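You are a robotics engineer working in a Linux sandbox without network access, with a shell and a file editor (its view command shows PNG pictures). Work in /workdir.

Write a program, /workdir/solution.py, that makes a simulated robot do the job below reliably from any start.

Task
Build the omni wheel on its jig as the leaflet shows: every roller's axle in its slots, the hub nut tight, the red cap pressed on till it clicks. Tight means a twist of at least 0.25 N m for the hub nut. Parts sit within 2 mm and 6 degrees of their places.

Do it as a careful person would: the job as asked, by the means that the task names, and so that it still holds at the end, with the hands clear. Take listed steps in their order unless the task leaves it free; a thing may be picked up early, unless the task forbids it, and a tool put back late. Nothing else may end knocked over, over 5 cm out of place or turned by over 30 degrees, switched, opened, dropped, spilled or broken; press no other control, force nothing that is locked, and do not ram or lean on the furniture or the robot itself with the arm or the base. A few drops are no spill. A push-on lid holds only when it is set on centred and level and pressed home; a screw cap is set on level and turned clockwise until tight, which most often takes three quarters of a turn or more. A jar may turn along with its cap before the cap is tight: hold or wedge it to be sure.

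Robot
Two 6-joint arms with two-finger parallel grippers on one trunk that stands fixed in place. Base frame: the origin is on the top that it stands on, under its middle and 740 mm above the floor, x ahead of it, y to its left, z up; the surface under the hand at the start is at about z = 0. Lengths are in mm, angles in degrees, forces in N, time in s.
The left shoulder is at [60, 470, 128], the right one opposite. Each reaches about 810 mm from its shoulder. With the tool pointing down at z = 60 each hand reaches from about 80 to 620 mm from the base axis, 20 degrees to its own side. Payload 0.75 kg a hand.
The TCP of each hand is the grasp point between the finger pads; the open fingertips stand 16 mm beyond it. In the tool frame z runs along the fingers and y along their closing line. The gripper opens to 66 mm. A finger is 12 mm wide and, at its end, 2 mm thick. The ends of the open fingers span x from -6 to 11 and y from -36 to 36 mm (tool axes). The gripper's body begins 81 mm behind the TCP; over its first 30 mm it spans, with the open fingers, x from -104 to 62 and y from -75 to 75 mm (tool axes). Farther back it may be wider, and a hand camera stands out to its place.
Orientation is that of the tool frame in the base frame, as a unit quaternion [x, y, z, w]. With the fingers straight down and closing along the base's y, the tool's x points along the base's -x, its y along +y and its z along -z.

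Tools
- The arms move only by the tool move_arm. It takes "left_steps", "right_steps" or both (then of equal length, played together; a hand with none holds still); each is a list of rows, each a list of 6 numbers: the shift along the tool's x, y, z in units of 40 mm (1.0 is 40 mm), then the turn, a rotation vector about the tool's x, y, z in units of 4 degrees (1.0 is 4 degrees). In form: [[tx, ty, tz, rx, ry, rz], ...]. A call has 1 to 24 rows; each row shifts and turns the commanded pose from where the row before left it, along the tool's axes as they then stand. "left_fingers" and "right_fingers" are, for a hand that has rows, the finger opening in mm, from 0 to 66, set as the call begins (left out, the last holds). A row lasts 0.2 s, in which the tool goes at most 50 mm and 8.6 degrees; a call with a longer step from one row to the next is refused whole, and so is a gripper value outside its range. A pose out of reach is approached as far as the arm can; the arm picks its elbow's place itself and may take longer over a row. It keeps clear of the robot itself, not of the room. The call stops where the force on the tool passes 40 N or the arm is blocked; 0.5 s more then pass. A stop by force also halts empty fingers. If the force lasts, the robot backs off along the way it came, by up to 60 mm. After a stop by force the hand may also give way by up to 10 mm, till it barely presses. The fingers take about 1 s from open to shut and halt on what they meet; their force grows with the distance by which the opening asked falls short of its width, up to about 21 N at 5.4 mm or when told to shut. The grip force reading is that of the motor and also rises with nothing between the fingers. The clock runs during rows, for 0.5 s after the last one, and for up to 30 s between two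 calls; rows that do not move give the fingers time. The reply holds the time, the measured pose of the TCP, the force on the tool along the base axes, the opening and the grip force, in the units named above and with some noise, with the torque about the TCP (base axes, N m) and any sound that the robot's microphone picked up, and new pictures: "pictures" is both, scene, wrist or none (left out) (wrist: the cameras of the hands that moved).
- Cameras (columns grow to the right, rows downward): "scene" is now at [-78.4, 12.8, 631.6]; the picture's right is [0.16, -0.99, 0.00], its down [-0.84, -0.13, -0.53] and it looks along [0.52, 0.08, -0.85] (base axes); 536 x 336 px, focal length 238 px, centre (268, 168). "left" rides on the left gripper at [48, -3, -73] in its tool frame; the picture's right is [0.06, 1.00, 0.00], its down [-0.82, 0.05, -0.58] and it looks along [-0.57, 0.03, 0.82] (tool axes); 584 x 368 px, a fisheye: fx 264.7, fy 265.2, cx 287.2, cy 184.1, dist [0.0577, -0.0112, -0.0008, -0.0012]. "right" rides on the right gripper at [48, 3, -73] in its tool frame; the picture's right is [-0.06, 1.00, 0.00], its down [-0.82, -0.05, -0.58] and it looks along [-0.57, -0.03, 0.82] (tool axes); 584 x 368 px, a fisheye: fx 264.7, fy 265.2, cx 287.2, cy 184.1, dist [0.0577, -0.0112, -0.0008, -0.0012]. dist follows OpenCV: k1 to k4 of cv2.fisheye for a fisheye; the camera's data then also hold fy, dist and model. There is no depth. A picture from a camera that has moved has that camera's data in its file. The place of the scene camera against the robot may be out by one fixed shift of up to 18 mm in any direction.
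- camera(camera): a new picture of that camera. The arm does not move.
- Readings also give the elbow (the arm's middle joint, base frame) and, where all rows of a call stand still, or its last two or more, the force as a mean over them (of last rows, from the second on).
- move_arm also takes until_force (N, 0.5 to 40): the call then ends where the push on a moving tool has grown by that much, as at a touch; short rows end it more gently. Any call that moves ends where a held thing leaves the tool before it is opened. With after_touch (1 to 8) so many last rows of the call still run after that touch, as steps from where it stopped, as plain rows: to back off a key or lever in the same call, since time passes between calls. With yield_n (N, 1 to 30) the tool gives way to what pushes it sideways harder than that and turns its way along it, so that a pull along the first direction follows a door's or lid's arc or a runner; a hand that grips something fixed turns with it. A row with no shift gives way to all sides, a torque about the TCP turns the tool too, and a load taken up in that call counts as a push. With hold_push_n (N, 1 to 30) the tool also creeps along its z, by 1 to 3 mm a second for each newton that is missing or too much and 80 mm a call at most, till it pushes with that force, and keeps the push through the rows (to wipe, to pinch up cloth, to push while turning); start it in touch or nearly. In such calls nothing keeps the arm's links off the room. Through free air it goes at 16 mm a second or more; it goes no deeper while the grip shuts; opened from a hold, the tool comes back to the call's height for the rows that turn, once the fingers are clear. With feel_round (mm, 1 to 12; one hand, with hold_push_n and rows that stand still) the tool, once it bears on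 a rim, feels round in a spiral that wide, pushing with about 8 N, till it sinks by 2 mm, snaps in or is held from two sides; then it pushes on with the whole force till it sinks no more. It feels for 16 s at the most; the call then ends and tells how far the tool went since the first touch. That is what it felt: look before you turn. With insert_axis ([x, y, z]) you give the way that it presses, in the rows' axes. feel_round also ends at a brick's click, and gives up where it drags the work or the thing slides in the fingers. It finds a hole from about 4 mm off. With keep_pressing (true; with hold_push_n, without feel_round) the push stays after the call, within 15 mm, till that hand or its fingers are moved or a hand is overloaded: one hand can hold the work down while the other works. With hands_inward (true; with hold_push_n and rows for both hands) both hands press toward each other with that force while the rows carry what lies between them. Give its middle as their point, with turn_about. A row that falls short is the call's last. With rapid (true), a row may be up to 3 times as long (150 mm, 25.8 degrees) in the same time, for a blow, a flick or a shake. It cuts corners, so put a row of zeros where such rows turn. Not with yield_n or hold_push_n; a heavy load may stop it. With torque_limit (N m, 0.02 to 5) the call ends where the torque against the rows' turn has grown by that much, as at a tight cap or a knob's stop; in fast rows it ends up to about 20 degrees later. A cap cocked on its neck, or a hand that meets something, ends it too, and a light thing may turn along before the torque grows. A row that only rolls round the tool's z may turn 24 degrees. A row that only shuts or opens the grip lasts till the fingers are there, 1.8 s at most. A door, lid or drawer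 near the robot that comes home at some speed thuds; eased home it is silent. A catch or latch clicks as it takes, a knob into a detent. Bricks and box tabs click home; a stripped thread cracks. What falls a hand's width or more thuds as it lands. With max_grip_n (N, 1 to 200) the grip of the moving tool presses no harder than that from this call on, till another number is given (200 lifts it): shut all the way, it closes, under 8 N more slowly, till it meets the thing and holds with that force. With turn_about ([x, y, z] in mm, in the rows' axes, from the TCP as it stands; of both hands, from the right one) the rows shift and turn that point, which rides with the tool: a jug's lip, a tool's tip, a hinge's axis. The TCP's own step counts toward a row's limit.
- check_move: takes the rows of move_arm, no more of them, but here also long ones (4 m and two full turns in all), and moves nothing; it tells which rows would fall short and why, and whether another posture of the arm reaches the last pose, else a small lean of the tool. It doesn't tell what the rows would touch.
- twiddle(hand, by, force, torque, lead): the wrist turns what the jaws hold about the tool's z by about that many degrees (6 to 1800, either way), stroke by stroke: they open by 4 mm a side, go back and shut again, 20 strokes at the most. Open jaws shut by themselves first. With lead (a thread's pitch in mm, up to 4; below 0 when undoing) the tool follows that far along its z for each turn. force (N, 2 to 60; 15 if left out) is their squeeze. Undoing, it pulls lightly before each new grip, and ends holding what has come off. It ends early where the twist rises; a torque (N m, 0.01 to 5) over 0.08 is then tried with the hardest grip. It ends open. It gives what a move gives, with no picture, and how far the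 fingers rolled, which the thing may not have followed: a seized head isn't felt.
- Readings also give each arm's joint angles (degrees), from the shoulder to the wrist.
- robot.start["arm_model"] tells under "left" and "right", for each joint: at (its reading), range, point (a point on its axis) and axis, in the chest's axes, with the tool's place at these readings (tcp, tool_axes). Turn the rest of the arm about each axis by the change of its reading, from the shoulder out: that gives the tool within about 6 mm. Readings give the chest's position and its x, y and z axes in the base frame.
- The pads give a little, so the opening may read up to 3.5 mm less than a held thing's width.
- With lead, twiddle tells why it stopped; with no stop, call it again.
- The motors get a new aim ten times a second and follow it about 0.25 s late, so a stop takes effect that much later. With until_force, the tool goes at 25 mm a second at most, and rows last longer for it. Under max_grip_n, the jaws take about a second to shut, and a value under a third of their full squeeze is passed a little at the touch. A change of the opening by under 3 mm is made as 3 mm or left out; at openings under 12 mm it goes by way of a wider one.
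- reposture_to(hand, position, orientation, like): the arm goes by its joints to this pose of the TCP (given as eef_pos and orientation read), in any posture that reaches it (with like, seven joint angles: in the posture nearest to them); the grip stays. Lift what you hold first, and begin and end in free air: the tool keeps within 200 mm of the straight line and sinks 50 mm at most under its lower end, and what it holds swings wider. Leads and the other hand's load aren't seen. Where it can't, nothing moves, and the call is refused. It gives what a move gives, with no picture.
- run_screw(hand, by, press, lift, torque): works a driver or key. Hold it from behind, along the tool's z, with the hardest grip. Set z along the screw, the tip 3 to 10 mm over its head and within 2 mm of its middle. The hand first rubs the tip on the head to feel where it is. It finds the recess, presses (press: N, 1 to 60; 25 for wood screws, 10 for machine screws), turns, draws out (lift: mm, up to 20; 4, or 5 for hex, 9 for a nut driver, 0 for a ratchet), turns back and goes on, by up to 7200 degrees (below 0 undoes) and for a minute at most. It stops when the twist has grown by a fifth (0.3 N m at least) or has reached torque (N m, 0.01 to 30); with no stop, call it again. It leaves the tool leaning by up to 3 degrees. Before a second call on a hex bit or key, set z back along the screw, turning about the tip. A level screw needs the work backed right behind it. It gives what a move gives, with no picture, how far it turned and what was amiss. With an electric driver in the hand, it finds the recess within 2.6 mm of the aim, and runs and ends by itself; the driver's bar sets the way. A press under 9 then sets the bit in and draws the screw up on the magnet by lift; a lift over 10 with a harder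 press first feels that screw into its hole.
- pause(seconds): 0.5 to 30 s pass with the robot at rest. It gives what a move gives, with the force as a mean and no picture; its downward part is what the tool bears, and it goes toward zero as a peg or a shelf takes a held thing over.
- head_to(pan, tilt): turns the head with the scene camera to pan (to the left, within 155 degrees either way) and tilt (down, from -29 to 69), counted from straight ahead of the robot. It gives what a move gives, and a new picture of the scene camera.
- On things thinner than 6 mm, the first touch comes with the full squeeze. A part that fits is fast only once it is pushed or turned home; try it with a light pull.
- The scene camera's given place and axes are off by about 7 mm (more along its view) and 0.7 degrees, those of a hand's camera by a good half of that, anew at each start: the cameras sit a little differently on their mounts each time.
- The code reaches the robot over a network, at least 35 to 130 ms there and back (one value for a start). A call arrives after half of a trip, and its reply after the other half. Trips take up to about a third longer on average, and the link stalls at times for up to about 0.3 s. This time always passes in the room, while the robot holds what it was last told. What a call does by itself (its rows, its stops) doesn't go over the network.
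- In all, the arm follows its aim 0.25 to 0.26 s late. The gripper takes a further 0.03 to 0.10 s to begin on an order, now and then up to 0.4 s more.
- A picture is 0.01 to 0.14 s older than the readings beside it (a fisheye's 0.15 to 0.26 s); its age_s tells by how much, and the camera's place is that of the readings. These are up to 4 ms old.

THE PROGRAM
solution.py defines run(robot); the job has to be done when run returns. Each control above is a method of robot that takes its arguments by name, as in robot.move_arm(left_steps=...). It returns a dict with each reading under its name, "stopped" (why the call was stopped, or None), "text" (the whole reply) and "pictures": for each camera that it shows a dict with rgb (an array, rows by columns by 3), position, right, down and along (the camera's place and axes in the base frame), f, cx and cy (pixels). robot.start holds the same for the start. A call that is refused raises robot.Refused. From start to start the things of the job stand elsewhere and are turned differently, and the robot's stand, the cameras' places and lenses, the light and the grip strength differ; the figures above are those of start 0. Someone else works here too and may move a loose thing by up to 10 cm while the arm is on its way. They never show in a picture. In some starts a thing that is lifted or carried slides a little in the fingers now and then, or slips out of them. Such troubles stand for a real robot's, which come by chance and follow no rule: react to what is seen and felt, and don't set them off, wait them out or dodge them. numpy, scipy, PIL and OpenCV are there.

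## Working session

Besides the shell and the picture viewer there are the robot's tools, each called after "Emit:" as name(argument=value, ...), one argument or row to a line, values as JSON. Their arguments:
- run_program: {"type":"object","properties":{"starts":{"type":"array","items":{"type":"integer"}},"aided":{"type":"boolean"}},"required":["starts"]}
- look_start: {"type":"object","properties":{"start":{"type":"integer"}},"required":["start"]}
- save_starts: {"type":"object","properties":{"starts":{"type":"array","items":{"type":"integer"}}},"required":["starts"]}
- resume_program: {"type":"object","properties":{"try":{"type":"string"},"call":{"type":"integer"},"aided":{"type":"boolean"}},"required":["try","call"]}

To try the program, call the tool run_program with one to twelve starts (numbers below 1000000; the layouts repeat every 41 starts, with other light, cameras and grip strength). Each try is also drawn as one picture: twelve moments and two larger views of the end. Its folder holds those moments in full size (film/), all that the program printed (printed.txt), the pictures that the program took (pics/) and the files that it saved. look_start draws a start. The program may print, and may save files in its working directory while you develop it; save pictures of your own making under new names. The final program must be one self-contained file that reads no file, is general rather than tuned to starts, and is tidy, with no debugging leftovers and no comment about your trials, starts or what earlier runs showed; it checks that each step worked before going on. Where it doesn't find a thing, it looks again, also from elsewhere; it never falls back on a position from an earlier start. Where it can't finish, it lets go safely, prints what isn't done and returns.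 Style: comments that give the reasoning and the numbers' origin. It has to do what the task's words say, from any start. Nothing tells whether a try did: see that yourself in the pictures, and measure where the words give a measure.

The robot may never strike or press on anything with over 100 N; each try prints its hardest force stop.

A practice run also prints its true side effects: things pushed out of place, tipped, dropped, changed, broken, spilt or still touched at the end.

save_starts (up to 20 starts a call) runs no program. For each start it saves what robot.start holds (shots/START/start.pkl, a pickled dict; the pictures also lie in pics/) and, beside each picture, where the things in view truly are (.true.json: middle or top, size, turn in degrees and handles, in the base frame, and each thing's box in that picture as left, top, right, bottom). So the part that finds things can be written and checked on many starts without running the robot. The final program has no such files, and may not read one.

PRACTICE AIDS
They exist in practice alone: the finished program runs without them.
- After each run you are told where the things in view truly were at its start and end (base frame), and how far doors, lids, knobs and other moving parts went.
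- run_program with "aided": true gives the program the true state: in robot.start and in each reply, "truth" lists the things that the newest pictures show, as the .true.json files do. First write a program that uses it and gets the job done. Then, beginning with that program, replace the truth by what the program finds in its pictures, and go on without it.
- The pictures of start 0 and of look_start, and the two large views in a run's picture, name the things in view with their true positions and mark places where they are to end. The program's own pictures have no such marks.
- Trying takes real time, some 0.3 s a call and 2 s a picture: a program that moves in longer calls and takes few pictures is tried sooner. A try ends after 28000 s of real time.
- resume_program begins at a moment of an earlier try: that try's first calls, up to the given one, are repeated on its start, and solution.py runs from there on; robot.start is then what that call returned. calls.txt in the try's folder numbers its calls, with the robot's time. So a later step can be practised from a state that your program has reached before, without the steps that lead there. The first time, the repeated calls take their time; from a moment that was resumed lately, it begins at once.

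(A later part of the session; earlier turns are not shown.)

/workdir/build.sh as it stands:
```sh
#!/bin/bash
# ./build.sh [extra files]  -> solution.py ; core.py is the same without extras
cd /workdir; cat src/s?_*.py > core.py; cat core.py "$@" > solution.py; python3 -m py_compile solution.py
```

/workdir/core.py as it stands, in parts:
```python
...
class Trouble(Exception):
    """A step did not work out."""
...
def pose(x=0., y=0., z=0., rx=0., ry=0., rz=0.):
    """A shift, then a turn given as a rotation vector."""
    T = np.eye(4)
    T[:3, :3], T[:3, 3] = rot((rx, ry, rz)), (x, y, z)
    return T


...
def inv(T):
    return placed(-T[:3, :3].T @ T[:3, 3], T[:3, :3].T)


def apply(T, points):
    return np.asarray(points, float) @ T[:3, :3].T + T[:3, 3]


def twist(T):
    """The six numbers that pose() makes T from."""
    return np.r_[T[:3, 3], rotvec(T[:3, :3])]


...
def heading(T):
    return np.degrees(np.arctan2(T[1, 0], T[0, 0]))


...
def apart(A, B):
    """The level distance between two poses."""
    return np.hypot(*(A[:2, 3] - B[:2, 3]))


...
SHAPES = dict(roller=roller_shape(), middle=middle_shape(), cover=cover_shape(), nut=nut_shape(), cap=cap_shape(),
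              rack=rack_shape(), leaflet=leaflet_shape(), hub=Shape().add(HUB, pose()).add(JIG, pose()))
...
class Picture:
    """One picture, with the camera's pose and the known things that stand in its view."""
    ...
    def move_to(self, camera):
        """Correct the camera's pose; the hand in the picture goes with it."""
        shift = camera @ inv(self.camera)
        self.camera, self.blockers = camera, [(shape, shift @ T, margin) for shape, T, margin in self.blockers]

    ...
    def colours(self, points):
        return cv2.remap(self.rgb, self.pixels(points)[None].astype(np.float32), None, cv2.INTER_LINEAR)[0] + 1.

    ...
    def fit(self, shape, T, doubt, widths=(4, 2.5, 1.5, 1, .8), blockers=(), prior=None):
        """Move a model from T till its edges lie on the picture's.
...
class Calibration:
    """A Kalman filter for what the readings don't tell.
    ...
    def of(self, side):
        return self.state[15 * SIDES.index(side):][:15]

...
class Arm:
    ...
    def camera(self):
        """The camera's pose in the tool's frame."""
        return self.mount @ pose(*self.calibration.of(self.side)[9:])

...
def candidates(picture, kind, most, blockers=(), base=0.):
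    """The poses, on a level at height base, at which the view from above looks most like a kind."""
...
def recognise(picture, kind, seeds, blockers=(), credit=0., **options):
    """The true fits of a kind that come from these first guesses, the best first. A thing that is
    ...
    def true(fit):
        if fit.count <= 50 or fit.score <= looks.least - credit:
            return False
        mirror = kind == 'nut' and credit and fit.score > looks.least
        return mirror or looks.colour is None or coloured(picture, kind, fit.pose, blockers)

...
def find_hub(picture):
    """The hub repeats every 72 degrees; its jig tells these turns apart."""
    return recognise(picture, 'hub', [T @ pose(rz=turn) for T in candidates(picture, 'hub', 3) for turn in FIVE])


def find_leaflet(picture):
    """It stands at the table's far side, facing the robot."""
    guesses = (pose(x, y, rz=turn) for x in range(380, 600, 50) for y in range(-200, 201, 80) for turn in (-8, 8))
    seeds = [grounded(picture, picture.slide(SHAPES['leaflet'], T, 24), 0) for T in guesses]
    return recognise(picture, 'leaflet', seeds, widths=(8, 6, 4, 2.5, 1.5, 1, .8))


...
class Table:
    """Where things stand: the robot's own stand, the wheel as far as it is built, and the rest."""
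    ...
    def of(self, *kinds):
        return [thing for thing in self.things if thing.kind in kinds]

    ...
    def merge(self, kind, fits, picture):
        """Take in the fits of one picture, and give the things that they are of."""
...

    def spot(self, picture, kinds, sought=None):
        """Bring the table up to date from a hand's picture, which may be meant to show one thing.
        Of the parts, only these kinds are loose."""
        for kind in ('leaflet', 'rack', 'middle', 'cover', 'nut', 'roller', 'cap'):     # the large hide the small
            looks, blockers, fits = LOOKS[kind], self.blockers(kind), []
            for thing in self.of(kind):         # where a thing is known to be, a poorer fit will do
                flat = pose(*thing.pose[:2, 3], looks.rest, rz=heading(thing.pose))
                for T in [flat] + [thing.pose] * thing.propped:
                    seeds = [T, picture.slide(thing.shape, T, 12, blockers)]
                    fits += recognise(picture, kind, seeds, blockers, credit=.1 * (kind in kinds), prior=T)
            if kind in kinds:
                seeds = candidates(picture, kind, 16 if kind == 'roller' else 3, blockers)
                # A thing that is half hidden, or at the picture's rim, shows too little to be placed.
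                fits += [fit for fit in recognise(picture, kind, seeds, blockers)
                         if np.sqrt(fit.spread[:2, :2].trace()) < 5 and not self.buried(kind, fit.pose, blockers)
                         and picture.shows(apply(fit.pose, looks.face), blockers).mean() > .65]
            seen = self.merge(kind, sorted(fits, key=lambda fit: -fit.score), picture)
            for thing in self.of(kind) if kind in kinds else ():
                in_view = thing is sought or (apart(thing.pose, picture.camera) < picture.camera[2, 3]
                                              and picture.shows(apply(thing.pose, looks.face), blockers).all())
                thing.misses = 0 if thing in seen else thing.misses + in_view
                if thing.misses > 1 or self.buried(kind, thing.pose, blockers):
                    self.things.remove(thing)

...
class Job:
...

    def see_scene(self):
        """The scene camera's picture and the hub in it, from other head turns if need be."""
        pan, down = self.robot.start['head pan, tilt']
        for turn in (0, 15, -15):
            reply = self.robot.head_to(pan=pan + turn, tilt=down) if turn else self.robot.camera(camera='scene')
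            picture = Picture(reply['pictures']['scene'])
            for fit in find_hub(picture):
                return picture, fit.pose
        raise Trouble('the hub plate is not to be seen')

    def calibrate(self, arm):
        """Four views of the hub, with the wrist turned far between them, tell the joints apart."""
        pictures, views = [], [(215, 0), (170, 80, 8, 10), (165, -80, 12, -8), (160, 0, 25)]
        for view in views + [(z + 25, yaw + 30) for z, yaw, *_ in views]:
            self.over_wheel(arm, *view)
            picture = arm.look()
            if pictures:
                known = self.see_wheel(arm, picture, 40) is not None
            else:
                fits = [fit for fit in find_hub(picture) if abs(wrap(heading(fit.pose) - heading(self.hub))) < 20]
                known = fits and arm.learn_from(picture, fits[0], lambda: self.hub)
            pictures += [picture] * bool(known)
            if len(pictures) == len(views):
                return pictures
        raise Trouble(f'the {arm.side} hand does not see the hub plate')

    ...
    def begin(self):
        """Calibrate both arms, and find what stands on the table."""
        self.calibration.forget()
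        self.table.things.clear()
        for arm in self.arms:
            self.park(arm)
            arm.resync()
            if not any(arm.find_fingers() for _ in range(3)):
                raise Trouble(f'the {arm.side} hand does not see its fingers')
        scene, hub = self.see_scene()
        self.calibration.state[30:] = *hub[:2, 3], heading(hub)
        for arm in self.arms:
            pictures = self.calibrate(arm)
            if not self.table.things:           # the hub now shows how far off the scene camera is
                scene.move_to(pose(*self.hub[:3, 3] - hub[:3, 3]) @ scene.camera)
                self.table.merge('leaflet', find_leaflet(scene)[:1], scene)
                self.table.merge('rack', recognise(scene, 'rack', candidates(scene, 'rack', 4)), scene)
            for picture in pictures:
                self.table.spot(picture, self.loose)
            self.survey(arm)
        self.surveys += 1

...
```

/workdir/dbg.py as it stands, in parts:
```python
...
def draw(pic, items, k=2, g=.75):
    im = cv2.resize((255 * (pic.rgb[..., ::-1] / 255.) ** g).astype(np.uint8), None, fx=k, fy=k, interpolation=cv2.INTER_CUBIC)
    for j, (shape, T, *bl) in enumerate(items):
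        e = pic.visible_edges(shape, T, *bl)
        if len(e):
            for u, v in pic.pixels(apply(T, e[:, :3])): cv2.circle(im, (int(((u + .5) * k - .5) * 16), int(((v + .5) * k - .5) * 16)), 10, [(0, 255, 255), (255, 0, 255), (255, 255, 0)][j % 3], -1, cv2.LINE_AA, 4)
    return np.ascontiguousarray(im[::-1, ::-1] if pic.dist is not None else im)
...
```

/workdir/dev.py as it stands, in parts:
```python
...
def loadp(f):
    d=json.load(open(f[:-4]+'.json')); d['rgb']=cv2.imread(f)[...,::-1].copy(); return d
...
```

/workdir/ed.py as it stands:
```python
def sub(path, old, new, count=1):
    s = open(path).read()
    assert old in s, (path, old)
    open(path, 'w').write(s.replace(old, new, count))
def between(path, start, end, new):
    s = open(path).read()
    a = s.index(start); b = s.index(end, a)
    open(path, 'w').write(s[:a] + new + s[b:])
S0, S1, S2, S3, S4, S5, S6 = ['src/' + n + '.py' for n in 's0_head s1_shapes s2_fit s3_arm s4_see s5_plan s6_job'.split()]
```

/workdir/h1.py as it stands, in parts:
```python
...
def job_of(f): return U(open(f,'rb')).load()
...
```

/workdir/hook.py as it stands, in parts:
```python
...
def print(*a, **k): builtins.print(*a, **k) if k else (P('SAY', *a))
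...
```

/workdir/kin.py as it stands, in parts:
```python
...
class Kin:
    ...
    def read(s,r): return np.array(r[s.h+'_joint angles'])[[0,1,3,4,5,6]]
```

```bash
cd /workdir && cp -r src src_bak_038 && python3 - <<'E'
from ed import *
between(S6, "    def see_scene(self):", "    def calibrate(", '''    def see_scene(self):
        """Find the hub, the leaflet and both racks with the scene camera, from other head turns if
        need be. Gives the pictures that show the hub, each with the hub's pose in it."""
        pan, down = self.robot.start['head pan, tilt']
        scenes = []
        for turn in (0, 15, -15):
            reply = self.robot.head_to(pan=pan + turn, tilt=down) if turn else self.robot.camera(camera='scene')
            picture = Picture(reply['pictures']['scene'])
            scenes += [(picture, fit.pose) for fit in find_hub(picture)[:1]]
            self.table.spot_large(picture)
            if scenes and self.table.of('leaflet') and len(self.table.of('rack')) > 1:
                break
        if not scenes:
            raise Trouble('the hub plate is not to be seen')
        return scenes

''')
between(S6, "        scene, hub = self.see_scene()", "            for picture in pictures:", '''        scenes = self.see_scene()
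        _, hub = scenes[0]
        self.calibration.state[30:] = *hub[:2, 3], heading(hub)
        for arm in self.arms:
            pictures = self.calibrate(arm)
            if arm is self.arms[0]:             # the hub now shows how far off the scene camera is
                self.table.things.clear()
                for scene, hub in scenes:
                    scene.move_to(pose(*self.hub[:3, 3] - hub[:3, 3]) @ scene.camera)
                    self.table.spot_large(scene)
''')
sub(S4, '''    def spot(self, picture, kinds, sought=None):''', '''    def spot_large(self, picture):
        """The leaflet and the racks fit into the scene camera's picture only."""
        self.merge('leaflet', find_leaflet(picture)[:1], picture)
        self.merge('rack', recognise(picture, 'rack', candidates(picture, 'rack', 4)), picture)

    def spot(self, picture, kinds, sought=None):''')
E
./build.sh dbg.py hook.py; cat h1.py; cat > t8.py <<'E'
exec(open('h1.py').read())
import time
for d in sorted(glob.glob('runs/03[3678]_start*')):
    f = sorted(glob.glob(d + '/pics/*scene*.png'))[-1]
    p = Picture(loadp(f)); tab = Table(Calibration(), [(60, 470, 128), (60, -470, 128)]); t = time.process_time()
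    tab.spot_large(p)
    print(d[5:], f.split('/')[-1], [(t_.kind, twist(t_.pose)[[0, 1, 5]].round().tolist()) for t_ in tab.things], round(time.process_time() - t, 1))
E
python3 t8.py | cut -c1-170
```

```text
exec(open('dev.py').read())
def _thing(kind, T, failures=0): t = Thing(kind, T); t.failures = failures; return t
class U(pickle.Unpickler):
    def find_class(s,m,n):
        return globals()[n] if n in globals() and not m.startswith(('numpy','scipy','builtins')) else super().find_class(m,n)
def job_of(f): return U(open(f,'rb')).load()
def show(job):
    print('hub',twist(job.hub))
    for t in job.table.things: print('  ',t.kind,twist(t.pose),t.failures)
033_start11 009_scene.png [('leaflet', [487.0, 32.0, -2.0]), ('rack', [330.0, 209.0, 0.0]), ('rack', [327.0, -129.0, -0.0])] 2.5
033_start14 009_scene.png [('leaflet', [489.0, 25.0, -1.0]), ('rack', [329.0, -147.0, -0.0]), ('rack', [328.0, 193.0, 1.0])] 2.7
033_start17 009_scene.png [('leaflet', [494.0, 30.0, -2.0]), ('rack', [331.0, -145.0, 1.0]), ('rack', [330.0, 194.0, 1.0])] 2.5
033_start21 010_scene.png [('leaflet', [474.0, 32.0, -1.0]), ('rack', [336.0, 160.0, 0.0]), ('rack', [338.0, -177.0, 0.0])] 2.6
033_start24 009_scene.png [('leaflet', [430.0, 21.0, -2.0]), ('rack', [289.0, -113.0, 0.0]), ('rack', [287.0, 227.0, 1.0])] 2.5
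033_start26 009_scene.png [('leaflet', [512.0, -55.0, 3.0]), ('rack', [349.0, -167.0, -1.0]), ('rack', [350.0, 169.0, 0.0])] 2.5
033_start28 009_scene.png [('leaflet', [528.0, 11.0, -2.0]), ('rack', [357.0, -69.0, 0.0]), ('rack', [356.0, 269.0, 1.0])] 2.5
033_start6 009_scene.png [('leaflet', [490.0, 127.0, 3.0]), ('rack', [341.0, 270.0, 0.0]), ('rack', [342.0, -71.0, 0.0])] 2.2
033_start81 010_scene.png [('leaflet', [522.0, -51.0, -5.0]), ('rack', [356.0, 192.0, -0.0]), ('rack', [353.0, -157.0, -0.0])] 2.2
033_start9 008_scene.png [('leaflet', [442.0, -46.0, 2.0]), ('rack', [284.0, 129.0, -0.0]), ('rack', [290.0, -196.0, 4.0])] 2.2
036_start12 008_scene.png [('leaflet', [476.0, -62.0, -3.0]), ('rack', [322.0, 82.0, 0.0]), ('rack', [324.0, -259.0, 0.0])] 2.4
036_start16 008_scene.png [('leaflet', [483.0, 50.0, 1.0]), ('rack', [300.0, 220.0, 1.0]), ('rack', [251.0, -129.0, 1.0])] 2.4
036_start19 009_scene.png [('leaflet', [478.0, 109.0, -2.0]), ('rack', [334.0, -49.0, 0.0]), ('rack', [333.0, 291.0, 1.0])] 2.5
036_start22 008_scene.png [('leaflet', [485.0, -99.0, -1.0]), ('rack', [350.0, 96.0, 3.0]), ('rack', [334.0, -259.0, -0.0])] 2.5
036_start23 009_scene.png [('leaflet', [496.0, 47.0, 2.0]), ('rack', [344.0, -117.0, -1.0]), ('rack', [345.0, 219.0, 0.0])] 2.3
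036_start31 008_scene.png [('leaflet', [502.0, -79.0, -1.0]), ('rack', [340.0, 89.0, 0.0]), ('rack', [339.0, -252.0, -0.0])] 2.5
036_start34 009_scene.png [('leaflet', [493.0, 2.0, -2.0]), ('rack', [327.0, 175.0, 1.0]), ('rack', [333.0, -166.0, 1.0])] 2.5
036_start36 009_scene.png [('leaflet', [494.0, 108.0, -0.0]), ('rack', [327.0, -56.0, -0.0]), ('rack', [328.0, 275.0, 0.0])] 2.5
036_start40 008_scene.png [('leaflet', [500.0, -56.0, -3.0]), ('rack', [341.0, 187.0, 0.0]), ('rack', [341.0, -154.0, 0.0])] 2.3
036_start5 009_scene.png [('leaflet', [474.0, 52.0, 2.0]), ('rack', [309.0, -113.0, 1.0]), ('rack', [304.0, 231.0, 1.0])] 2.6
037_start1001 009_scene.png [('leaflet', [494.0, 6.0, -1.0]), ('rack', [335.0, -165.0, 0.0]), ('rack', [335.0, 176.0, 0.0])] 2.5
037_start1005 009_scene.png [('leaflet', [491.0, 40.0, 0.0]), ('rack', [355.0, 173.0, 0.0]), ('rack', [353.0, -167.0, 0.0])] 2.5
037_start1009 009_scene.png [('leaflet', [461.0, -68.0, -1.0]), ('rack', [299.0, 102.0, 0.0]), ('rack', [299.0, -240.0, -0.0])] 2.5
037_start1013 009_scene.png [('leaflet', [499.0, 60.0, -4.0]), ('rack', [336.0, -79.0, -0.0]), ('rack', [336.0, 253.0, 0.0])] 2.6
037_start1017 008_scene.png [('leaflet', [469.0, 88.0, 6.0]), ('rack', [338.0, -79.0, 0.0]), ('rack', [337.0, 271.0, 0.0])] 2.5
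037_start1021 009_scene.png [('leaflet', [737.0, -78.0, -3.0]), ('rack', [319.0, -185.0, -0.0]), ('rack', [320.0, 144.0, -0.0])] 2.5
037_start1025 008_scene.png [('leaflet', [485.0, 95.0, 3.0]), ('rack', [343.0, -70.0, -1.0]), ('rack', [354.0, 282.0, -1.0])] 2.6
037_start1029 009_scene.png [('leaflet', [501.0, 32.0, -5.0]), ('rack', [348.0, 212.0, 0.0]), ('rack', [344.0, -122.0, -1.0])] 2.5
037_start1033 009_scene.png [('leaflet', [507.0, 47.0, 3.0]), ('rack', [338.0, -116.0, -1.0]), ('rack', [335.0, 218.0, 0.0])] 2.4
037_start1037 008_scene.png [('leaflet', [487.0, -66.0, -2.0]), ('rack', [339.0, 82.0, -0.0]), ('rack', [333.0, -253.0, -1.0])] 2.5
038_start1013 009_scene.png [('leaflet', [499.0, 53.0, 0.0]), ('rack', [336.0, -79.0, -0.0]), ('rack', [336.0, 253.0, 0.0])] 2.6
038_start2051 009_scene.png [('leaflet', [462.0, 48.0, -1.0]), ('rack', [292.0, -69.0, -0.0]), ('rack', [294.0, 269.0, 1.0])] 2.3
038_start2052 009_scene.png [('leaflet', [491.0, 98.0, -2.0]), ('rack', [346.0, -75.0, -0.0]), ('rack', [344.0, 266.0, 0.0])] 2.6
038_start2053 009_scene.png [('leaflet', [441.0, -26.0, 1.0]), ('rack', [293.0, 122.0, 1.0]), ('rack', [207.0, -260.0, 21.0])] 2.5
038_start2057 009_scene.png [('leaflet', [497.0, 15.0, -3.0]), ('rack', [334.0, 187.0, 0.0]), ('rack', [332.0, -153.0, -0.0])] 2.5
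038_start2060 009_scene.png [('leaflet', [467.0, -29.0, -3.0]), ('rack', [323.0, 159.0, 1.0]), ('rack', [326.0, -179.0, 0.0])] 2.5
038_start2063 009_scene.png [('leaflet', [521.0, -43.0, -4.0]), ('rack', [361.0, 157.0, -0.0]), ('rack', [351.0, -194.0, 1.0])] 2.3
038_start2065 010_scene.png [('leaflet', [493.0, -52.0, 5.0]), ('rack', [336.0, 106.0, 1.0]), ('rack', [345.0, -218.0, 178.0])] 2.4
038_start2068 009_scene.png [('leaflet', [494.0, 84.0, 1.0]), ('rack', [346.0, -70.0, 1.0]), ('rack', [341.0, 266.0, 1.0])] 2.5
038_start2070 010_scene.png [('rack', [320.0, 170.0, 0.0]), ('rack', [316.0, -157.0, -0.0])] 2.5
038_start2077 010_scene.png [('leaflet', [489.0, -127.0, -0.0]), ('rack', [333.0, 62.0, -0.0]), ('rack', [332.0, -280.0, -0.0])] 2.6
038_start2082 009_scene.png [('leaflet', [504.0, 8.0, 2.0]), ('rack', [341.0, 176.0, 1.0]), ('rack', [344.0, -159.0, 0.0])] 2.5
```

```bash
cd /workdir && cat > t9.py <<'E'
exec(open('h1.py').read())
import time
for d in sorted(glob.glob('runs/0[23][3678]_start*')):
    fs = sorted(glob.glob(d + '/pics/*scene*.png'))
    jobs = sorted(glob.glob(d + '/job*.pkl'), key=lambda f: int(f.split('job')[-1][:-4]))
    if len(jobs) < 3 or len(fs) < 2: continue
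    try: job = job_of(jobs[-1]); j1 = job_of(jobs[1])
    except Exception as e: continue
    p = Picture(loadp(fs[-1])); hub = find_hub(p)[0].pose
    raw = find_leaflet(p)
    p.move_to(pose(*j1.hub[:3, 3] - hub[:3, 3]) @ p.camera)
    fits = find_leaflet(p); true = job.table.of('leaflet')[0]
    def s(fits):
        good = [f.score for f in fits if apart(f.pose, true.pose) < 30]; bad = [f.score for f in fits if apart(f.pose, true.pose) >= 30]
        return len(good), round(max(good, default=0), 2), len(bad), round(max(bad, default=0), 2)
    print(d[5:], twist(true.pose)[[0, 1, 2, 5]].round(), round(true.seen_from), 'corr', s(fits), twist(fits[0].pose)[[0,1,5]].round() if fits else None, 'raw', s(raw), flush=True)
E
python3 t9.py | cut -c1-170
```

```text
026_start18 [492.  80.   2.   2.] 423 corr (18, 0.95, 0, 0) [487.  80.   1.] raw (0, 0, 1, 0.71)
026_start2 [500. 106.  -2.   0.] 374 corr (27, 0.99, 4, 0.73) [491. 102.  -1.] raw (18, 0.99, 6, 0.93)
026_start3 [434. -41.   1.  -1.] 378 corr (19, 0.95, 1, 0.77) [441. -38.   2.] raw (15, 0.98, 4, 0.78)
027_start41 [495.  99.   3.  -0.] 415 corr (21, 1.0, 0, 0) [498. 102.  -0.] raw (15, 1.0, 0, 0)
027_start42 [458.  36.  -0.  -1.] 357 corr (11, 0.98, 4, 0.81) [457.  47.  -1.] raw (8, 0.92, 4, 0.78)
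027_start49 [514.  50.   2.   2.] 369 corr (11, 0.88, 0, 0) [509.  40.   3.] raw (10, 0.99, 0, 0)
027_start54 [496. -29.   5.   1.] 443 corr (19, 0.92, 0, 0) [494. -29.   2.] raw (18, 0.93, 2, 0.84)
027_start56 [512. -48.  -2.   2.] 369 corr (16, 0.93, 0, 0) [514. -41.   3.] raw (14, 0.93, 4, 0.78)
027_start57 [457.  58.   0.   0.] 424 corr (19, 0.96, 2, 0.82) [452.  54.  -2.] raw (19, 0.97, 1, 0.81)
027_start64 [492.  58.  -2.   2.] 360 corr (24, 0.95, 1, 0.73) [486.  54.   1.] raw (20, 0.95, 0, 0)
027_start75 [506. -11.   2.  -0.] 417 corr (13, 0.98, 0, 0) [505. -12.   1.] raw (10, 0.99, 0, 0)
028_start46 [447.  48.   1.  -1.] 268 corr (24, 0.99, 1, 0.8) [445.  49.  -2.] raw (16, 0.98, 2, 0.74)
028_start48 [506.  -8.   5.  -0.] 468 corr (19, 0.99, 0, 0) [506.  -6.  -1.] raw (22, 0.99, 0, 0)
028_start49 [517.  43.  -2.   3.] 376 corr (12, 0.99, 0, 0) [502.  45.   1.] raw (11, 0.99, 0, 0)
028_start53 [493. -78.   0.  -3.] 321 corr (20, 0.99, 0, 0) [489. -83.  -2.] raw (19, 0.99, 0, 0)
028_start57 [456.  58.   0.  -0.] 423 corr (18, 0.96, 2, 0.8) [452.  53.  -2.] raw (18, 0.97, 2, 0.81)
028_start60 [489.  84.  -1.  -0.] 366 corr (16, 0.95, 0, 0) [489.  79.   3.] raw (12, 0.94, 1, 0.75)
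028_start63 [503. -96.   4.  -2.] 413 corr (18, 0.99, 0, 0) [501. -97.  -1.] raw (22, 0.99, 0, 0)
028_start72 [512. -95.   1.  -1.] 434 corr (16, 0.94, 0, 0) [ 505. -101.   -2.] raw (23, 0.95, 0, 0)
028_start73 [506.  -8.  -0.  -0.] 375 corr (17, 0.98, 0, 0) [507.   2.  -1.] raw (15, 0.98, 0, 0)
028_start74 [509. 101.   0.   4.] 341 corr (12, 0.92, 0, 0) [496. 101.   4.] raw (11, 0.88, 0, 0)
028_start77 [517. 103.  -1.  -1.] 363 corr (18, 0.99, 0, 0) [502.  98.  -2.] raw (17, 0.99, 0, 0)
028_start81 [501. -78.   3.  -2.] 433 corr (11, 0.95, 0, 0) [499. -76.  -4.] raw (2, 0.77, 10, 0.92)
033_start11 [502.  34.  -0.  -1.] 376 corr (26, 0.99, 4, 0.72) [500.  41.  -0.] raw (26, 0.99, 3, 0.71)
033_start14 [500.  -6.   1.   0.] 232 corr (15, 0.88, 0, 0) [499.  -0.  -1.] raw (6, 0.74, 8, 0.88)
033_start17 [515.  -1.  -1.  -1.] 388 corr (16, 0.91, 0, 0) [506.   6.  -2.] raw (7, 0.83, 17, 0.92)
033_start21 [490.  43.  -2.  -1.] 376 corr (24, 0.91, 0, 0) [479.  41.  -1.] raw (19, 0.9, 2, 0.72)
033_start24 [439.   2.   1.  -0.] 390 corr (18, 0.93, 0, 0) [437.  11.  -2.] raw (17, 0.96, 1, 0.71)
033_start26 [503. -51.   3.   2.] 442 corr (25, 0.98, 0, 0) [498. -56.   3.] raw (23, 0.98, 0, 0)
033_start28 [508.   5.  -2.   0.] 334 corr (22, 0.96, 0, 0) [510.  14.  -2.] raw (15, 0.98, 3, 0.84)
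033_start6 [490. 136.   0.   1.] 329 corr (16, 0.87, 2, 0.88) [624. 132.  -2.] raw (15, 0.87, 2, 0.82)
033_start81 [509. -71.   3.  -2.] 406 corr (11, 0.95, 0, 0) [499. -75.  -4.] raw (13, 0.93, 0, 0)
033_start9 [457. -45.  -2.  -1.] 375 corr (4, 0.92, 7, 0.83) [448. -47.  -4.] raw (5, 0.92, 8, 0.84)
036_start12 [495. -79.  -2.  -4.] 378 corr (22, 0.94, 0, 0) [492. -79.  -3.] raw (20, 0.95, 1, 0.7)
036_start16 [453.  50.   1.   1.] 485 corr (19, 0.92, 0, 0) [463.  54.   2.] raw (13, 0.86, 7, 0.86)
036_start19 [489.  89.   1.   0.] 373 corr (24, 0.99, 1, 0.7) [488.  87.  -2.] raw (24, 0.99, 2, 0.82)
036_start22 [503. -98.   4.  -2.] 421 corr (20, 0.99, 0, 0) [500. -99.   0.] raw (8, 0.76, 0, 0)
036_start23 [491.  53.   3.   1.] 497 corr (14, 0.88, 0, 0) [495.  52.   1.] raw (10, 0.91, 0, 0)
036_start31 [512. -97.   1.  -2.] 426 corr (15, 0.94, 3, 0.72) [511. -97.  -5.] raw (15, 0.97, 1, 0.7)
036_start34 [506. -19.  -0.  -0.] 376 corr (16, 0.96, 0, 0) [506.  -5.  -2.] raw (15, 0.97, 0, 0)
036_start36 [513.  99.   2.  -2.] 386 corr (21, 1.0, 0, 0) [504. 101.  -2.] raw (16, 1.0, 5, 0.92)
036_start40 [500. -75.   3.  -5.] 426 corr (10, 0.96, 0, 0) [501. -74.  -4.] raw (13, 0.95, 0, 0)
036_start5 [446.  40.   4.  -3.] 382 corr (20, 0.92, 2, 0.86) [460.  49.  -2.] raw (5, 0.87, 17, 0.92)
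038_start1013 [505.  54.  -2.   3.] 399 corr (18, 0.99, 3, 0.71) [500.  61.   0.] raw (17, 0.93, 0, 0)
038_start2051 [460.  44.   1.  -1.] 416 corr (19, 0.95, 3, 0.89) [464.  50.  -1.] raw (19, 1.0, 3, 0.85)
038_start2052 [492. 105.  -1.  -1.] 336 corr (22, 0.87, 0, 0) [507. 107.   0.] raw (21, 0.97, 0, 0)
038_start2053 [438. -35.   1.   0.] 248 corr (23, 0.99, 0, 0) [435. -32.   2.] raw (21, 0.99, 0, 0)
038_start2057 [510.  -9.   3.  -1.] 463 corr (17, 0.98, 0, 0) [512.  -4.  -3.] raw (18, 0.99, 2, 0.94)
038_start2060 [484. -18.   4.  -2.] 445 corr (14, 0.93, 0, 0) [485. -16.  -2.] raw (13, 0.93, 2, 0.83)
038_start2063 [491. -34.  -0.  -1.] 365 corr (17, 0.87, 0, 0) [503. -20.  -4.] raw (7, 0.83, 9, 0.84)
038_start2065 [506. -49.   0.   2.] 341 corr (15, 0.95, 0, 0) [502. -44.   4.] raw (11, 0.95, 1, 0.76)
038_start2068 [500.  81.   0.   3.] 379 corr (27, 0.99, 0, 0) [490.  84.   2.] raw (25, 0.99, 0, 0)
038_start2070 [505.  -4.  -0.  -2.] 372 corr (16, 0.97, 0, 0) [511.   6.  -3.] raw (0, 0, 0, 0)
038_start2077 [ 513. -119.    2.    2.] 399 corr (18, 0.98, 0, 0) [ 503. -117.   -1.] raw (18, 0.99, 1, 0.81)
038_start2082 [513.   5.   1.  -1.] 423 corr (20, 0.86, 0, 0) [509.   2.   0.] raw (11, 0.85, 0, 0)
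```

```bash
cd /workdir && cat > t10.py <<'E'
exec(open('h1.py').read())
ims=[]
for d in ['033_start6','038_start2051','036_start5','033_start9','027_start57','027_start42']:
    d='runs/'+d
    fs = sorted(glob.glob(d + '/pics/*scene*.png'))
    jobs = sorted(glob.glob(d + '/job*.pkl'), key=lambda f: int(f.split('job')[-1][:-4]))
    job = job_of(jobs[-1]); j1 = job_of(jobs[1])
    p = Picture(loadp(fs[-1])); hub = find_hub(p)[0].pose
    p.move_to(pose(*j1.hub[:3, 3] - hub[:3, 3]) @ p.camera)
    fits = find_leaflet(p); true = job.table.of('leaflet')[0]
    good = [f for f in fits if apart(f.pose, true.pose) < 30]; bad = [f for f in fits if apart(f.pose, true.pose) >= 30]
    print(d, 'good', [(round(f.score,2), f.count, twist(f.pose).round(1)) for f in good[:1]], 'bad', [(round(f.score,2), f.count, twist(f.pose).round(1)) for f in bad[:2]])
    ims.append(draw(p, [(SHAPES['leaflet'], f.pose) for f in good[:1]+bad[:1]])[:380, 250:850])
cv2.imwrite('m.png', np.vstack([np.hstack(ims[i:i+2]) for i in (0,2,4)]))
E
python3 t10.py
```

```text
runs/033_start6 good [(0.87, 71, array([488.1, 139.2,  -0.7,  -0. ,   0.1,   2.5]))] bad [(0.88, 55, array([624.1, 132.5,   0.8,  -0.7,   0. ,  -1.8])), (0.73, 56, array([619.4, 134.5,   0.5,  -0.4,   0. ,  -4.3]))]
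runs/038_start2051 good [(0.95, 97, array([463.9,  49.8,  -0.8,   0.3,   0.3,  -0.8]))] bad [(0.89, 84, array([600.2,  16.5,   0.8,  -0.2,  -0. ,  -2.3])), (0.81, 84, array([596.4,  20.1,   0.7,  -0.6,   0.1,  -5. ]))]
runs/036_start5 good [(0.92, 144, array([459.6,  48.6,   3.4,  -0.7,  -0.1,  -2.4]))] bad [(0.86, 96, array([589.1,  23.9,   1. ,  -0.3,  -0. ,  -1.5])), (0.71, 144, array([459.1, -89. ,   2.6,  -0.5,  -0.1,  -2.3]))]
runs/033_start9 good [(0.92, 92, array([448. , -47.1,   2.7,  -1. ,  -0.4,  -4.3]))] bad [(0.83, 79, array([580.3, -27.1,  -0.4,   0.6,   0.3,   0.4])), (0.81, 79, array([579.5, -81.3,  -0.4,  -0.4,   0.1,  -1.8]))]
runs/027_start57 good [(0.96, 144, array([452.2,  54.2,   4.2,  -1.2,  -0.6,  -2.5]))] bad [(0.82, 96, array([585.2,  25.3,   0.3,  -0.5,   0. ,  -0.9])), (0.75, 95, array([585. ,  76.9,   0.2,   0.5,   0.3,   1.5]))]
runs/027_start42 good [(0.98, 98, array([457.1,  46.7,  -0.8,   0.5,   0.4,  -0.7]))] bad [(0.81, 84, array([587.1,  23.7,   1.6,  -0.2,  -0.1,  -1.8])), (0.77, 84, array([588.1,  76.3,   1.9,   1.1,   0. ,   1.7]))]
```

View /workdir/m.png

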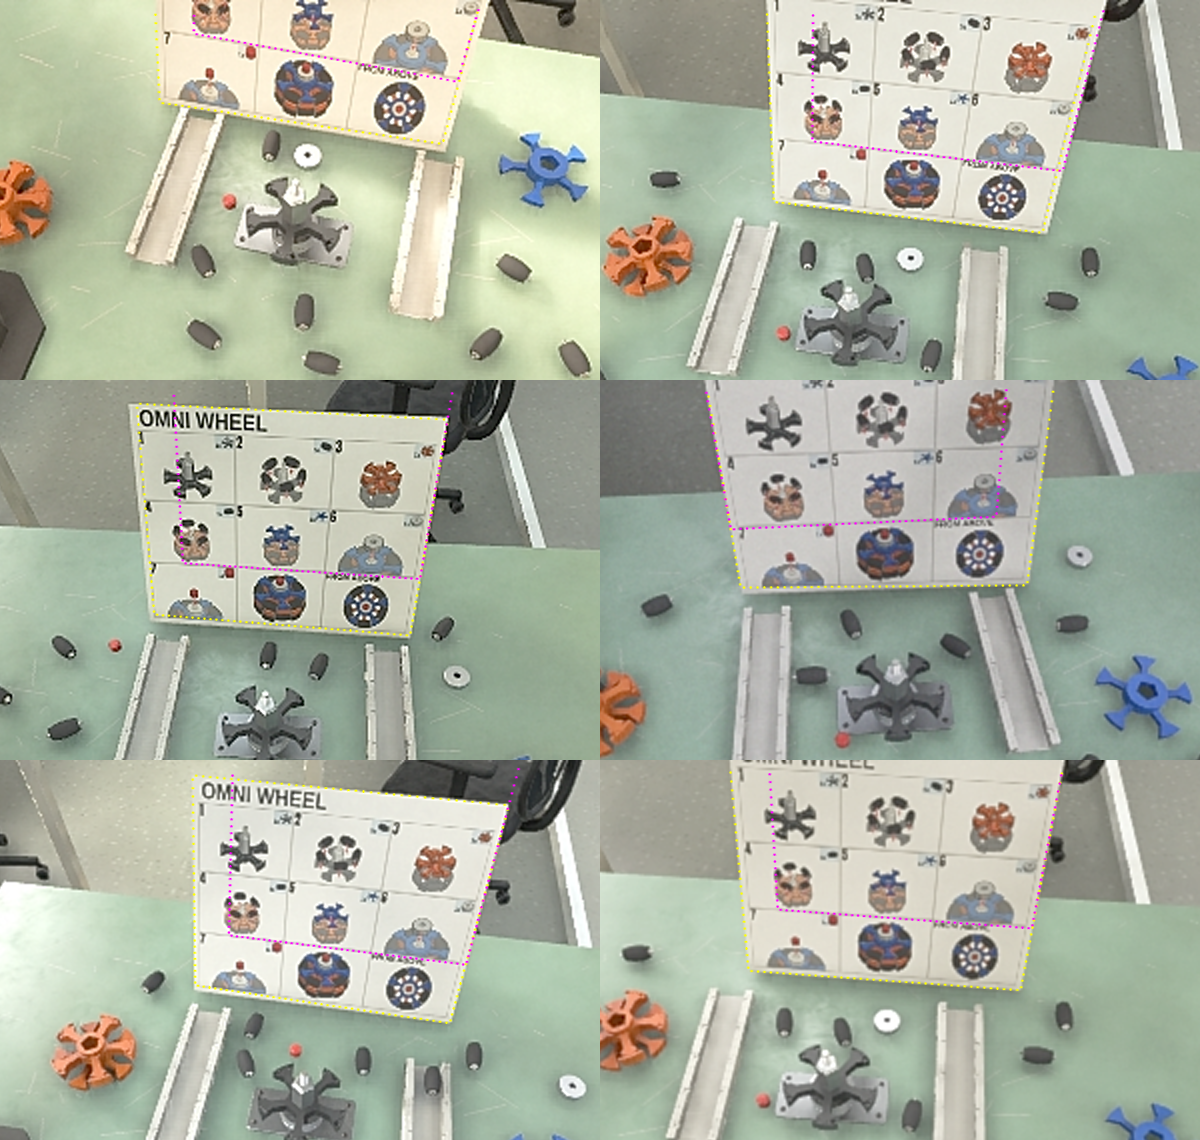

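```bash
cd /workdir && cat > t11.py <<'E'
exec(open('h1.py').read())
def contrast(p, T):
    ys = range(-190, 191, 10)
    paper, table = (np.median(p.colours(apply(T, [(x, y, z) for y in ys])), 0) for x, z in ((14, 29), (-25, 0)))
    return np.ptp(np.log(paper / table))
G=[];B=[]
for d in sorted(glob.glob('runs/0[23][3678]_start*')):
    fs = sorted(glob.glob(d + '/pics/*scene*.png'))
    jobs = sorted(glob.glob(d + '/job*.pkl'), key=lambda f: int(f.split('job')[-1][:-4]))
    if len(jobs) < 3 or len(fs) < 2: continue
    try: job = job_of(jobs[-1]); j1 = job_of(jobs[1])
    except Exception as e: continue
    p = Picture(loadp(fs[-1])); hub = find_hub(p)[0].pose
    p.move_to(pose(*j1.hub[:3, 3] - hub[:3, 3]) @ p.camera)
    fits = find_leaflet(p); true = job.table.of('leaflet')[0]
    good = [f for f in fits if apart(f.pose, true.pose) < 30]
    G.append((round(contrast(p, good[0].pose), 2), good[0].score * good[0].count, d[5:]))
    B += [(round(contrast(p, f.pose), 2), round(f.score, 2), round(f.score * f.count / G[-1][1], 2), twist(inv(true.pose) @ f.pose)[:2].round().tolist()) for f in fits if apart(f.pose, true.pose) >= 30]
print(sorted(G)[:6]); print(sorted(B)[::-1])
E
python3 t11.py | sed 's/np.float64//g'
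```

```text
[((0.13), 79.50171738862991, '038_start2063'), ((0.13), 134.258620262146, '033_start24'), ((0.14), 87.06705743074417, '036_start40'), ((0.14), 124.64199542999268, '038_start2052'), ((0.15), 142.45956230163574, '038_start2068'), ((0.15), 143.2716236114502, '038_start2053')]
[((0.23), 0.81, 0.75, [123.0, -33.0]), ((0.2), 0.8, 0.74, [124.0, -33.0]), ((0.19), 0.7, 0.62, [128.0, 32.0]), ((0.18), 0.81, 0.71, [129.0, -10.0]), ((0.18), 0.8, 0.74, [122.0, 10.0]), ((0.13), 0.78, 0.7, [139.0, 28.0]), ((0.13), 0.77, 0.68, [129.0, -9.0]), ((0.13), 0.73, 0.67, [129.0, -3.0]), ((0.12), 0.76, 0.69, [126.0, -50.0]), ((0.11), 0.77, 0.53, [128.0, 19.0]), ((0.09), 0.83, 0.78, [123.0, 21.0]), ((0.08), 0.7, 0.67, [-4.0, -142.0]), ((0.07), 0.8, 0.52, [131.0, -20.0]), ((0.07), 0.75, 0.51, [128.0, 18.0]), ((0.07), 0.73, 0.83, [-18.0, -147.0]), ((0.07), 0.71, 0.68, [-3.0, -142.0]), ((0.06), 0.89, 0.81, [141.0, -26.0]), ((0.06), 0.7, 0.71, [-14.0, -131.0]), ((0.05), 0.82, 0.57, [128.0, -33.0]), ((0.05), 0.8, 0.55, [129.0, -33.0]), ((0.05), 0.72, 0.68, [-8.0, -143.0]), ((0.05), 0.71, 0.72, [-9.0, -128.0]), ((0.05), 0.71, 0.72, [-9.0, -128.0]), ((0.05), 0.71, 0.66, [5.0, 153.0]), ((0.04), 0.88, 0.78, [134.0, -5.0]), ((0.04), 0.73, 0.68, [120.0, 29.0]), ((0.04), 0.72, 0.67, [6.0, 152.0]), ((0.04), 0.71, 0.81, [-16.0, -148.0]), ((0.04), 0.71, 0.66, [8.0, 152.0]), ((0.03), 0.77, 0.61, [137.0, -23.0]), ((0.03), 0.72, 0.82, [-14.0, -148.0]), ((0.03), 0.72, 0.68, [6.0, 153.0]), ((0.02), 0.86, 0.63, [144.0, -8.0]), ((0.02), 0.81, 0.74, [137.0, -23.0]), ((0.02), 0.77, 0.68, [129.0, 43.0]), ((0.02), 0.73, 0.71, [-13.0, -144.0]), ((0.02), 0.72, 0.67, [121.0, 30.0]), ((0.02), 0.71, 0.77, [21.0, -128.0]), ((0.02), 0.7, 0.74, [-0.0, -145.0]), ((0.01), 0.72, 0.78, [-9.0, -79.0])]
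```

```bash
cd /workdir && python3 - <<'E'
from ed import *
sub(S4, """    return recognise(picture, 'leaflet', seeds, widths=(8, 6, 4, 2.5, 1.5, 1, .8))
""", """    fits = recognise(picture, 'leaflet', seeds, widths=(8, 6, 4, 2.5, 1.5, 1, .8))
    # A printed line may pass for its foot, but then less of its outline is in view.
    return sorted(fits, key=lambda fit: -fit.score * fit.count)[:1]
""")
between(S4, "    def spot_large(", "    def spot(self", '''    def spot_large(self, picture):
        """Find the leaflet and the two racks in a picture of the scene camera; gives whether all are known."""
        if not self.of('leaflet'):
            self.merge('leaflet', find_leaflet(picture), picture)
        if len(self.of('rack')) < 2:
            self.merge('rack', recognise(picture, 'rack', candidates(picture, 'rack', 4)), picture)
        return bool(self.of('leaflet')) and len(self.of('rack')) >= 2

''')
sub(S6, """            self.table.spot_large(picture)
            if scenes and self.table.of('leaflet') and len(self.table.of('rack')) > 1:
                break
""", """            if self.table.spot_large(picture) and scenes:
                break
""")
E
./build.sh dbg.py hook.py; sed -n '/def see_scene/,/self.surveys += 1/p' src/s6_job.py
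cat > t12.py <<'E'
exec(open('h1.py').read())
worst=[]
for d in sorted(glob.glob('runs/0[23][3678]_start*')):
    fs = sorted(glob.glob(d + '/pics/*scene*.png'))
    jobs = sorted(glob.glob(d + '/job*.pkl'), key=lambda f: int(f.split('job')[-1][:-4]))
    if len(jobs) < 3 or len(fs) < 2: continue
    try: job = job_of(jobs[-1]); j1 = job_of(jobs[1])
    except Exception as e: continue
    p = Picture(loadp(fs[-1])); hub = find_hub(p)[0].pose
    p.move_to(pose(*j1.hub[:3, 3] - hub[:3, 3]) @ p.camera)
    worst.append((round(float(apart(find_leaflet(p)[0].pose, job.table.of('leaflet')[0].pose)), 1), d[5:]))
print(len(worst), sorted(worst)[-6:])
E
python3 t12.py
```

```text
    def see_scene(self):
        """Find the hub, the leaflet and both racks with the scene camera, from other head turns if
        need be. Gives the pictures that show the hub, each with the hub's pose in it."""
        pan, down = self.robot.start['head pan, tilt']
        scenes = []
        for turn in (0, 15, -15):
            reply = self.robot.head_to(pan=pan + turn, tilt=down) if turn else self.robot.camera(camera='scene')
            picture = Picture(reply['pictures']['scene'])
            scenes += [(picture, fit.pose) for fit in find_hub(picture)[:1]]
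            if self.table.spot_large(picture) and scenes:
                break
        if not scenes:
            raise Trouble('the hub plate is not to be seen')
        return scenes

    def calibrate(self, arm):
        """Four views of the hub, with the wrist turned far between them, tell the joints apart."""
        pictures, views = [], [(215, 0), (170, 80, 8, 10), (165, -80, 12, -8), (160, 0, 25)]
        for view in views + [(z + 25, yaw + 30) for z, yaw, *_ in views]:
            self.over_wheel(arm, *view)
            picture = arm.look()
            if pictures:
                known = self.see_wheel(arm, picture, 40) is not None
            else:
                fits = [fit for fit in find_hub(picture) if abs(wrap(heading(fit.pose) - heading(self.hub))) < 20]
                known = fits and arm.learn_from(picture, fits[0], lambda: self.hub)
            pictures += [picture] * bool(known)
            if len(pictures) == len(views):
                return pictures
        raise Trouble(f'the {arm.side} hand does not see the hub plate')

    def survey(self, arm):
        """Look over an arm's half of the table; each time from other places."""
        side, n = np.sign(arm.shoulder[1]), self.surveys
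        y, yaw = [(260, 0), (130, -25), (380, 20)][n % 3]
        for x, pitch in ((190, 22), (190, 3), (270, 0), (370, -4)):
            self.travel(arm, downward(x, side * y, 275 - 25 * (n // 3 % 2), side * yaw, pitch), OPEN)
            self.look_round(arm)

    def begin(self):
        """Calibrate both arms, and find what stands on the table."""
        self.calibration.forget()
        self.table.things.clear()
        for arm in self.arms:
            self.park(arm)
            arm.resync()
            if not any(arm.find_fingers() for _ in range(3)):
                raise Trouble(f'the {arm.side} hand does not see its fingers')
        scenes = self.see_scene()
        _, hub = scenes[0]
        self.calibration.state[30:] = *hub[:2, 3], heading(hub)
        for arm in self.arms:
            pictures = self.calibrate(arm)
            if arm is self.arms[0]:             # the hub now shows how far off the scene camera is
                self.table.things.clear()
                for scene, hub in scenes:
                    scene.move_to(pose(*self.hub[:3, 3] - hub[:3, 3]) @ scene.camera)
                    self.table.spot_large(scene)
            for picture in pictures:
                self.table.spot(picture, self.loose)
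            self.survey(arm)
        self.surveys += 1
55 [(14.1, '036_start34'), (15.4, '038_start2052'), (15.8, '028_start49'), (16.3, '036_start5'), (16.4, '028_start77'), (18.1, '038_start2063')]
```

Emit:
run_program(
  starts=[2070,6,1021],
  aided=true,
)

```text
start 2070: the program ran to its end; ended at 1016 s after 670 calls; force stops 0; side effects: none; picture: runs/039_start2070/film.png
truly, at the start (base frame, mm): rubber roller middle [120.0, 49.0, 12.0], turned -53.0 degrees; rubber roller middle [81.0, 124.0, 12.0], turned 143.0 degrees; rubber roller middle [463.0, 90.0, 12.0], turned -42.0 degrees; rubber roller middle [79.0, 235.0, 12.0], turned 171.0 degrees; rubber roller middle [428.0, -24.0, 12.0], turned 78.0 degrees; rubber roller middle [312.0, -100.0, 12.0], turned -180.0 degrees; rubber roller middle [197.0, -273.0, 12.0], turned 152.0 degrees; rubber roller middle [130.0, -61.0, 12.0], turned 152.0 degrees; rubber roller middle [396.0, 91.0, 12.0], turned 121.0 degrees; rubber roller middle [391.0, -91.0, 12.0], turned 2.0 degrees; middle plate middle [219.0, 370.0, 18.0], turned 10.0 degrees; cover plate middle [359.0, -319.0, 9.0], turned -158.0 degrees; hub nut middle [489.0, -319.0, 6.0], turned -89.0 degrees; thread cap middle [385.0, 317.0, 7.0], turned -157.0 degrees; hub plate middle [298.0, 0.0, 66.0], turned -90.0 degrees; roller rack middle [340.0, 170.0, 10.0], turned -90.0 degrees
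truly, at the end (base frame, mm): rubber roller middle [343.0, 27.0, 71.0], turned -58.0 degrees; rubber roller middle [288.0, 49.0, 71.0], turned -166.0 degrees; rubber roller middle [249.0, 4.0, 71.0], turned -94.0 degrees; rubber roller middle [339.0, -33.0, 71.0], turned 50.0 degrees; rubber roller middle [258.0, -28.0, 44.0], turned 123.0 degrees; rubber roller middle [351.0, -2.0, 44.0], turned 87.0 degrees; rubber roller middle [281.0, -47.0, 71.0], turned 158.0 degrees; rubber roller middle [319.0, 47.0, 44.0], turned 159.0 degrees; rubber roller middle [261.0, 32.0, 44.0], turned 51.0 degrees; rubber roller middle [313.0, -49.0, 44.0], turned 15.0 degrees; middle plate middle [300.0, 0.0, 65.0], turned -22.0 degrees; cover plate middle [302.0, 0.0, 83.0], turned -94.0 degrees; hub nut middle [300.0, 0.0, 98.0], turned -94.0 degrees; thread cap middle [300.0, 0.0, 113.0], turned 50.0 degrees; roller rack middle [340.0, 170.0, 10.0], turned -90.0 degrees; roller rack middle [340.0, -170.0, 10.0], turned -90.0 degrees

start 6: the program ran to its end; ended at 1124 s after 746 calls; force stops 0; side effects: none; picture: runs/039_start6/film.png
truly, at the start (base frame, mm): rubber roller middle [130.0, 28.0, 12.0], turned 86.0 degrees; rubber roller middle [230.0, 203.0, 12.0], turned 38.0 degrees; rubber roller middle [191.0, 63.0, 12.0], turned 8.0 degrees; rubber roller middle [60.0, 150.0, 12.0], turned -44.0 degrees; rubber roller middle [134.0, 174.0, 12.0], turned 66.0 degrees; rubber roller middle [429.0, 162.0, 12.0], turned 3.0 degrees; rubber roller middle [309.0, -183.0, 12.0], turned -118.0 degrees; rubber roller middle [203.0, -262.0, 12.0], turned -147.0 degrees; rubber roller middle [99.0, -46.0, 12.0], turned 128.0 degrees; rubber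 roller middle [198.0, -158.0, 12.0], turned 147.0 degrees; middle plate middle [253.0, 484.0, 18.0], turned 51.0 degrees; cover plate middle [482.0, -215.0, 9.0], turned -67.0 degrees; hub nut middle [425.0, 109.0, 6.0], turned -96.0 degrees; thread cap middle [329.0, 196.0, 7.0], turned 136.0 degrees; hub plate middle [298.0, 100.0, 66.0], turned -90.0 degrees; roller rack middle [340.0, -70.0, 10.0], turned -90.0 degrees
truly, at the end (base frame, mm): rubber roller middle [257.0, 73.0, 44.0], turned 123.0 degrees; rubber roller middle [313.0, 51.0, 44.0], turned 15.0 degrees; rubber roller middle [261.0, 132.0, 44.0], turned 51.0 degrees; rubber roller middle [281.0, 53.0, 71.0], turned -21.0 degrees; rubber roller middle [351.0, 97.0, 44.0], turned 87.0 degrees; rubber roller middle [319.0, 147.0, 44.0], turned -21.0 degrees; rubber roller middle [249.0, 103.0, 71.0], turned -93.0 degrees; rubber roller middle [339.0, 67.0, 71.0], turned -129.0 degrees; rubber roller middle [343.0, 127.0, 71.0], turned 123.0 degrees; rubber roller middle [287.0, 149.0, 71.0], turned -165.0 degrees; middle plate middle [300.0, 100.0, 65.0], turned -21.0 degrees; cover plate middle [298.0, 101.0, 83.0], turned 51.0 degrees; hub nut middle [300.0, 100.0, 98.0], turned 178.0 degrees; thread cap middle [300.0, 100.0, 113.0], turned 118.0 degrees; roller rack middle [340.0, 270.0, 10.0], turned -90.0 degrees; hub plate middle [298.0, 100.0, 66.0], turned -93.0 degrees

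start 1021: the program ran to its end; ended at 959 s after 626 calls; force stops 0; side effects: none; picture: runs/039_start1021/film.png
truly, at the start (base frame, mm): rubber roller middle [558.0, 330.0, 12.0], turned 31.0 degrees; rubber roller middle [162.0, 221.0, 12.0], turned -151.0 degrees; rubber roller middle [183.0, 89.0, 12.0], turned 177.0 degrees; rubber roller middle [75.0, 205.0, 12.0], turned 42.0 degrees; rubber roller middle [484.0, 257.0, 12.0], turned 105.0 degrees; rubber roller middle [164.0, -90.0, 12.0], turned -9.0 degrees; rubber roller middle [503.0, -268.0, 12.0], turned -33.0 degrees; rubber roller middle [209.0, -271.0, 12.0], turned 99.0 degrees; rubber roller middle [142.0, -7.0, 12.0], turned -103.0 degrees; rubber roller middle [422.0, -24.0, 12.0], turned -113.0 degrees; middle plate middle [302.0, 307.0, 18.0], turned -84.0 degrees; cover plate middle [378.0, -393.0, 9.0], turned 176.0 degrees; hub nut middle [100.0, -287.0, 6.0], turned -27.0 degrees; thread cap middle [327.0, 429.0, 7.0], turned -103.0 degrees; roller rack middle [340.0, -170.0, 10.0], turned -90.0 degrees; roller rack middle [340.0, 170.0, 10.0], turned -90.0 degrees
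truly, at the end (base frame, mm): rubber roller middle [343.0, 27.0, 71.0], turned -56.0 degrees; rubber roller middle [287.0, 49.0, 71.0], turned -165.0 degrees; rubber roller middle [257.0, -28.0, 44.0], turned 124.0 degrees; rubber roller middle [249.0, 2.0, 71.0], turned 88.0 degrees; rubber roller middle [318.0, 48.0, 44.0], turned 160.0 degrees; rubber roller middle [260.0, 32.0, 44.0], turned 52.0 degrees; rubber roller middle [283.0, -48.0, 71.0], turned -21.0 degrees; rubber roller middle [340.0, -31.0, 71.0], turned 51.0 degrees; rubber roller middle [314.0, -49.0, 44.0], turned -165.0 degrees; rubber roller middle [351.0, -3.0, 44.0], turned -92.0 degrees; middle plate middle [300.0, 0.0, 65.0], turned -93.0 degrees; cover plate middle [302.0, 0.0, 83.0], turned -93.0 degrees; hub nut middle [300.0, 0.0, 98.0], turned -14.0 degrees; thread cap middle [300.0, 0.0, 113.0], turned -167.0 degrees; roller rack middle [340.0, 170.0, 10.0], turned -90.0 degrees; roller rack middle [340.0, -170.0, 10.0], turned -90.0 degrees
```

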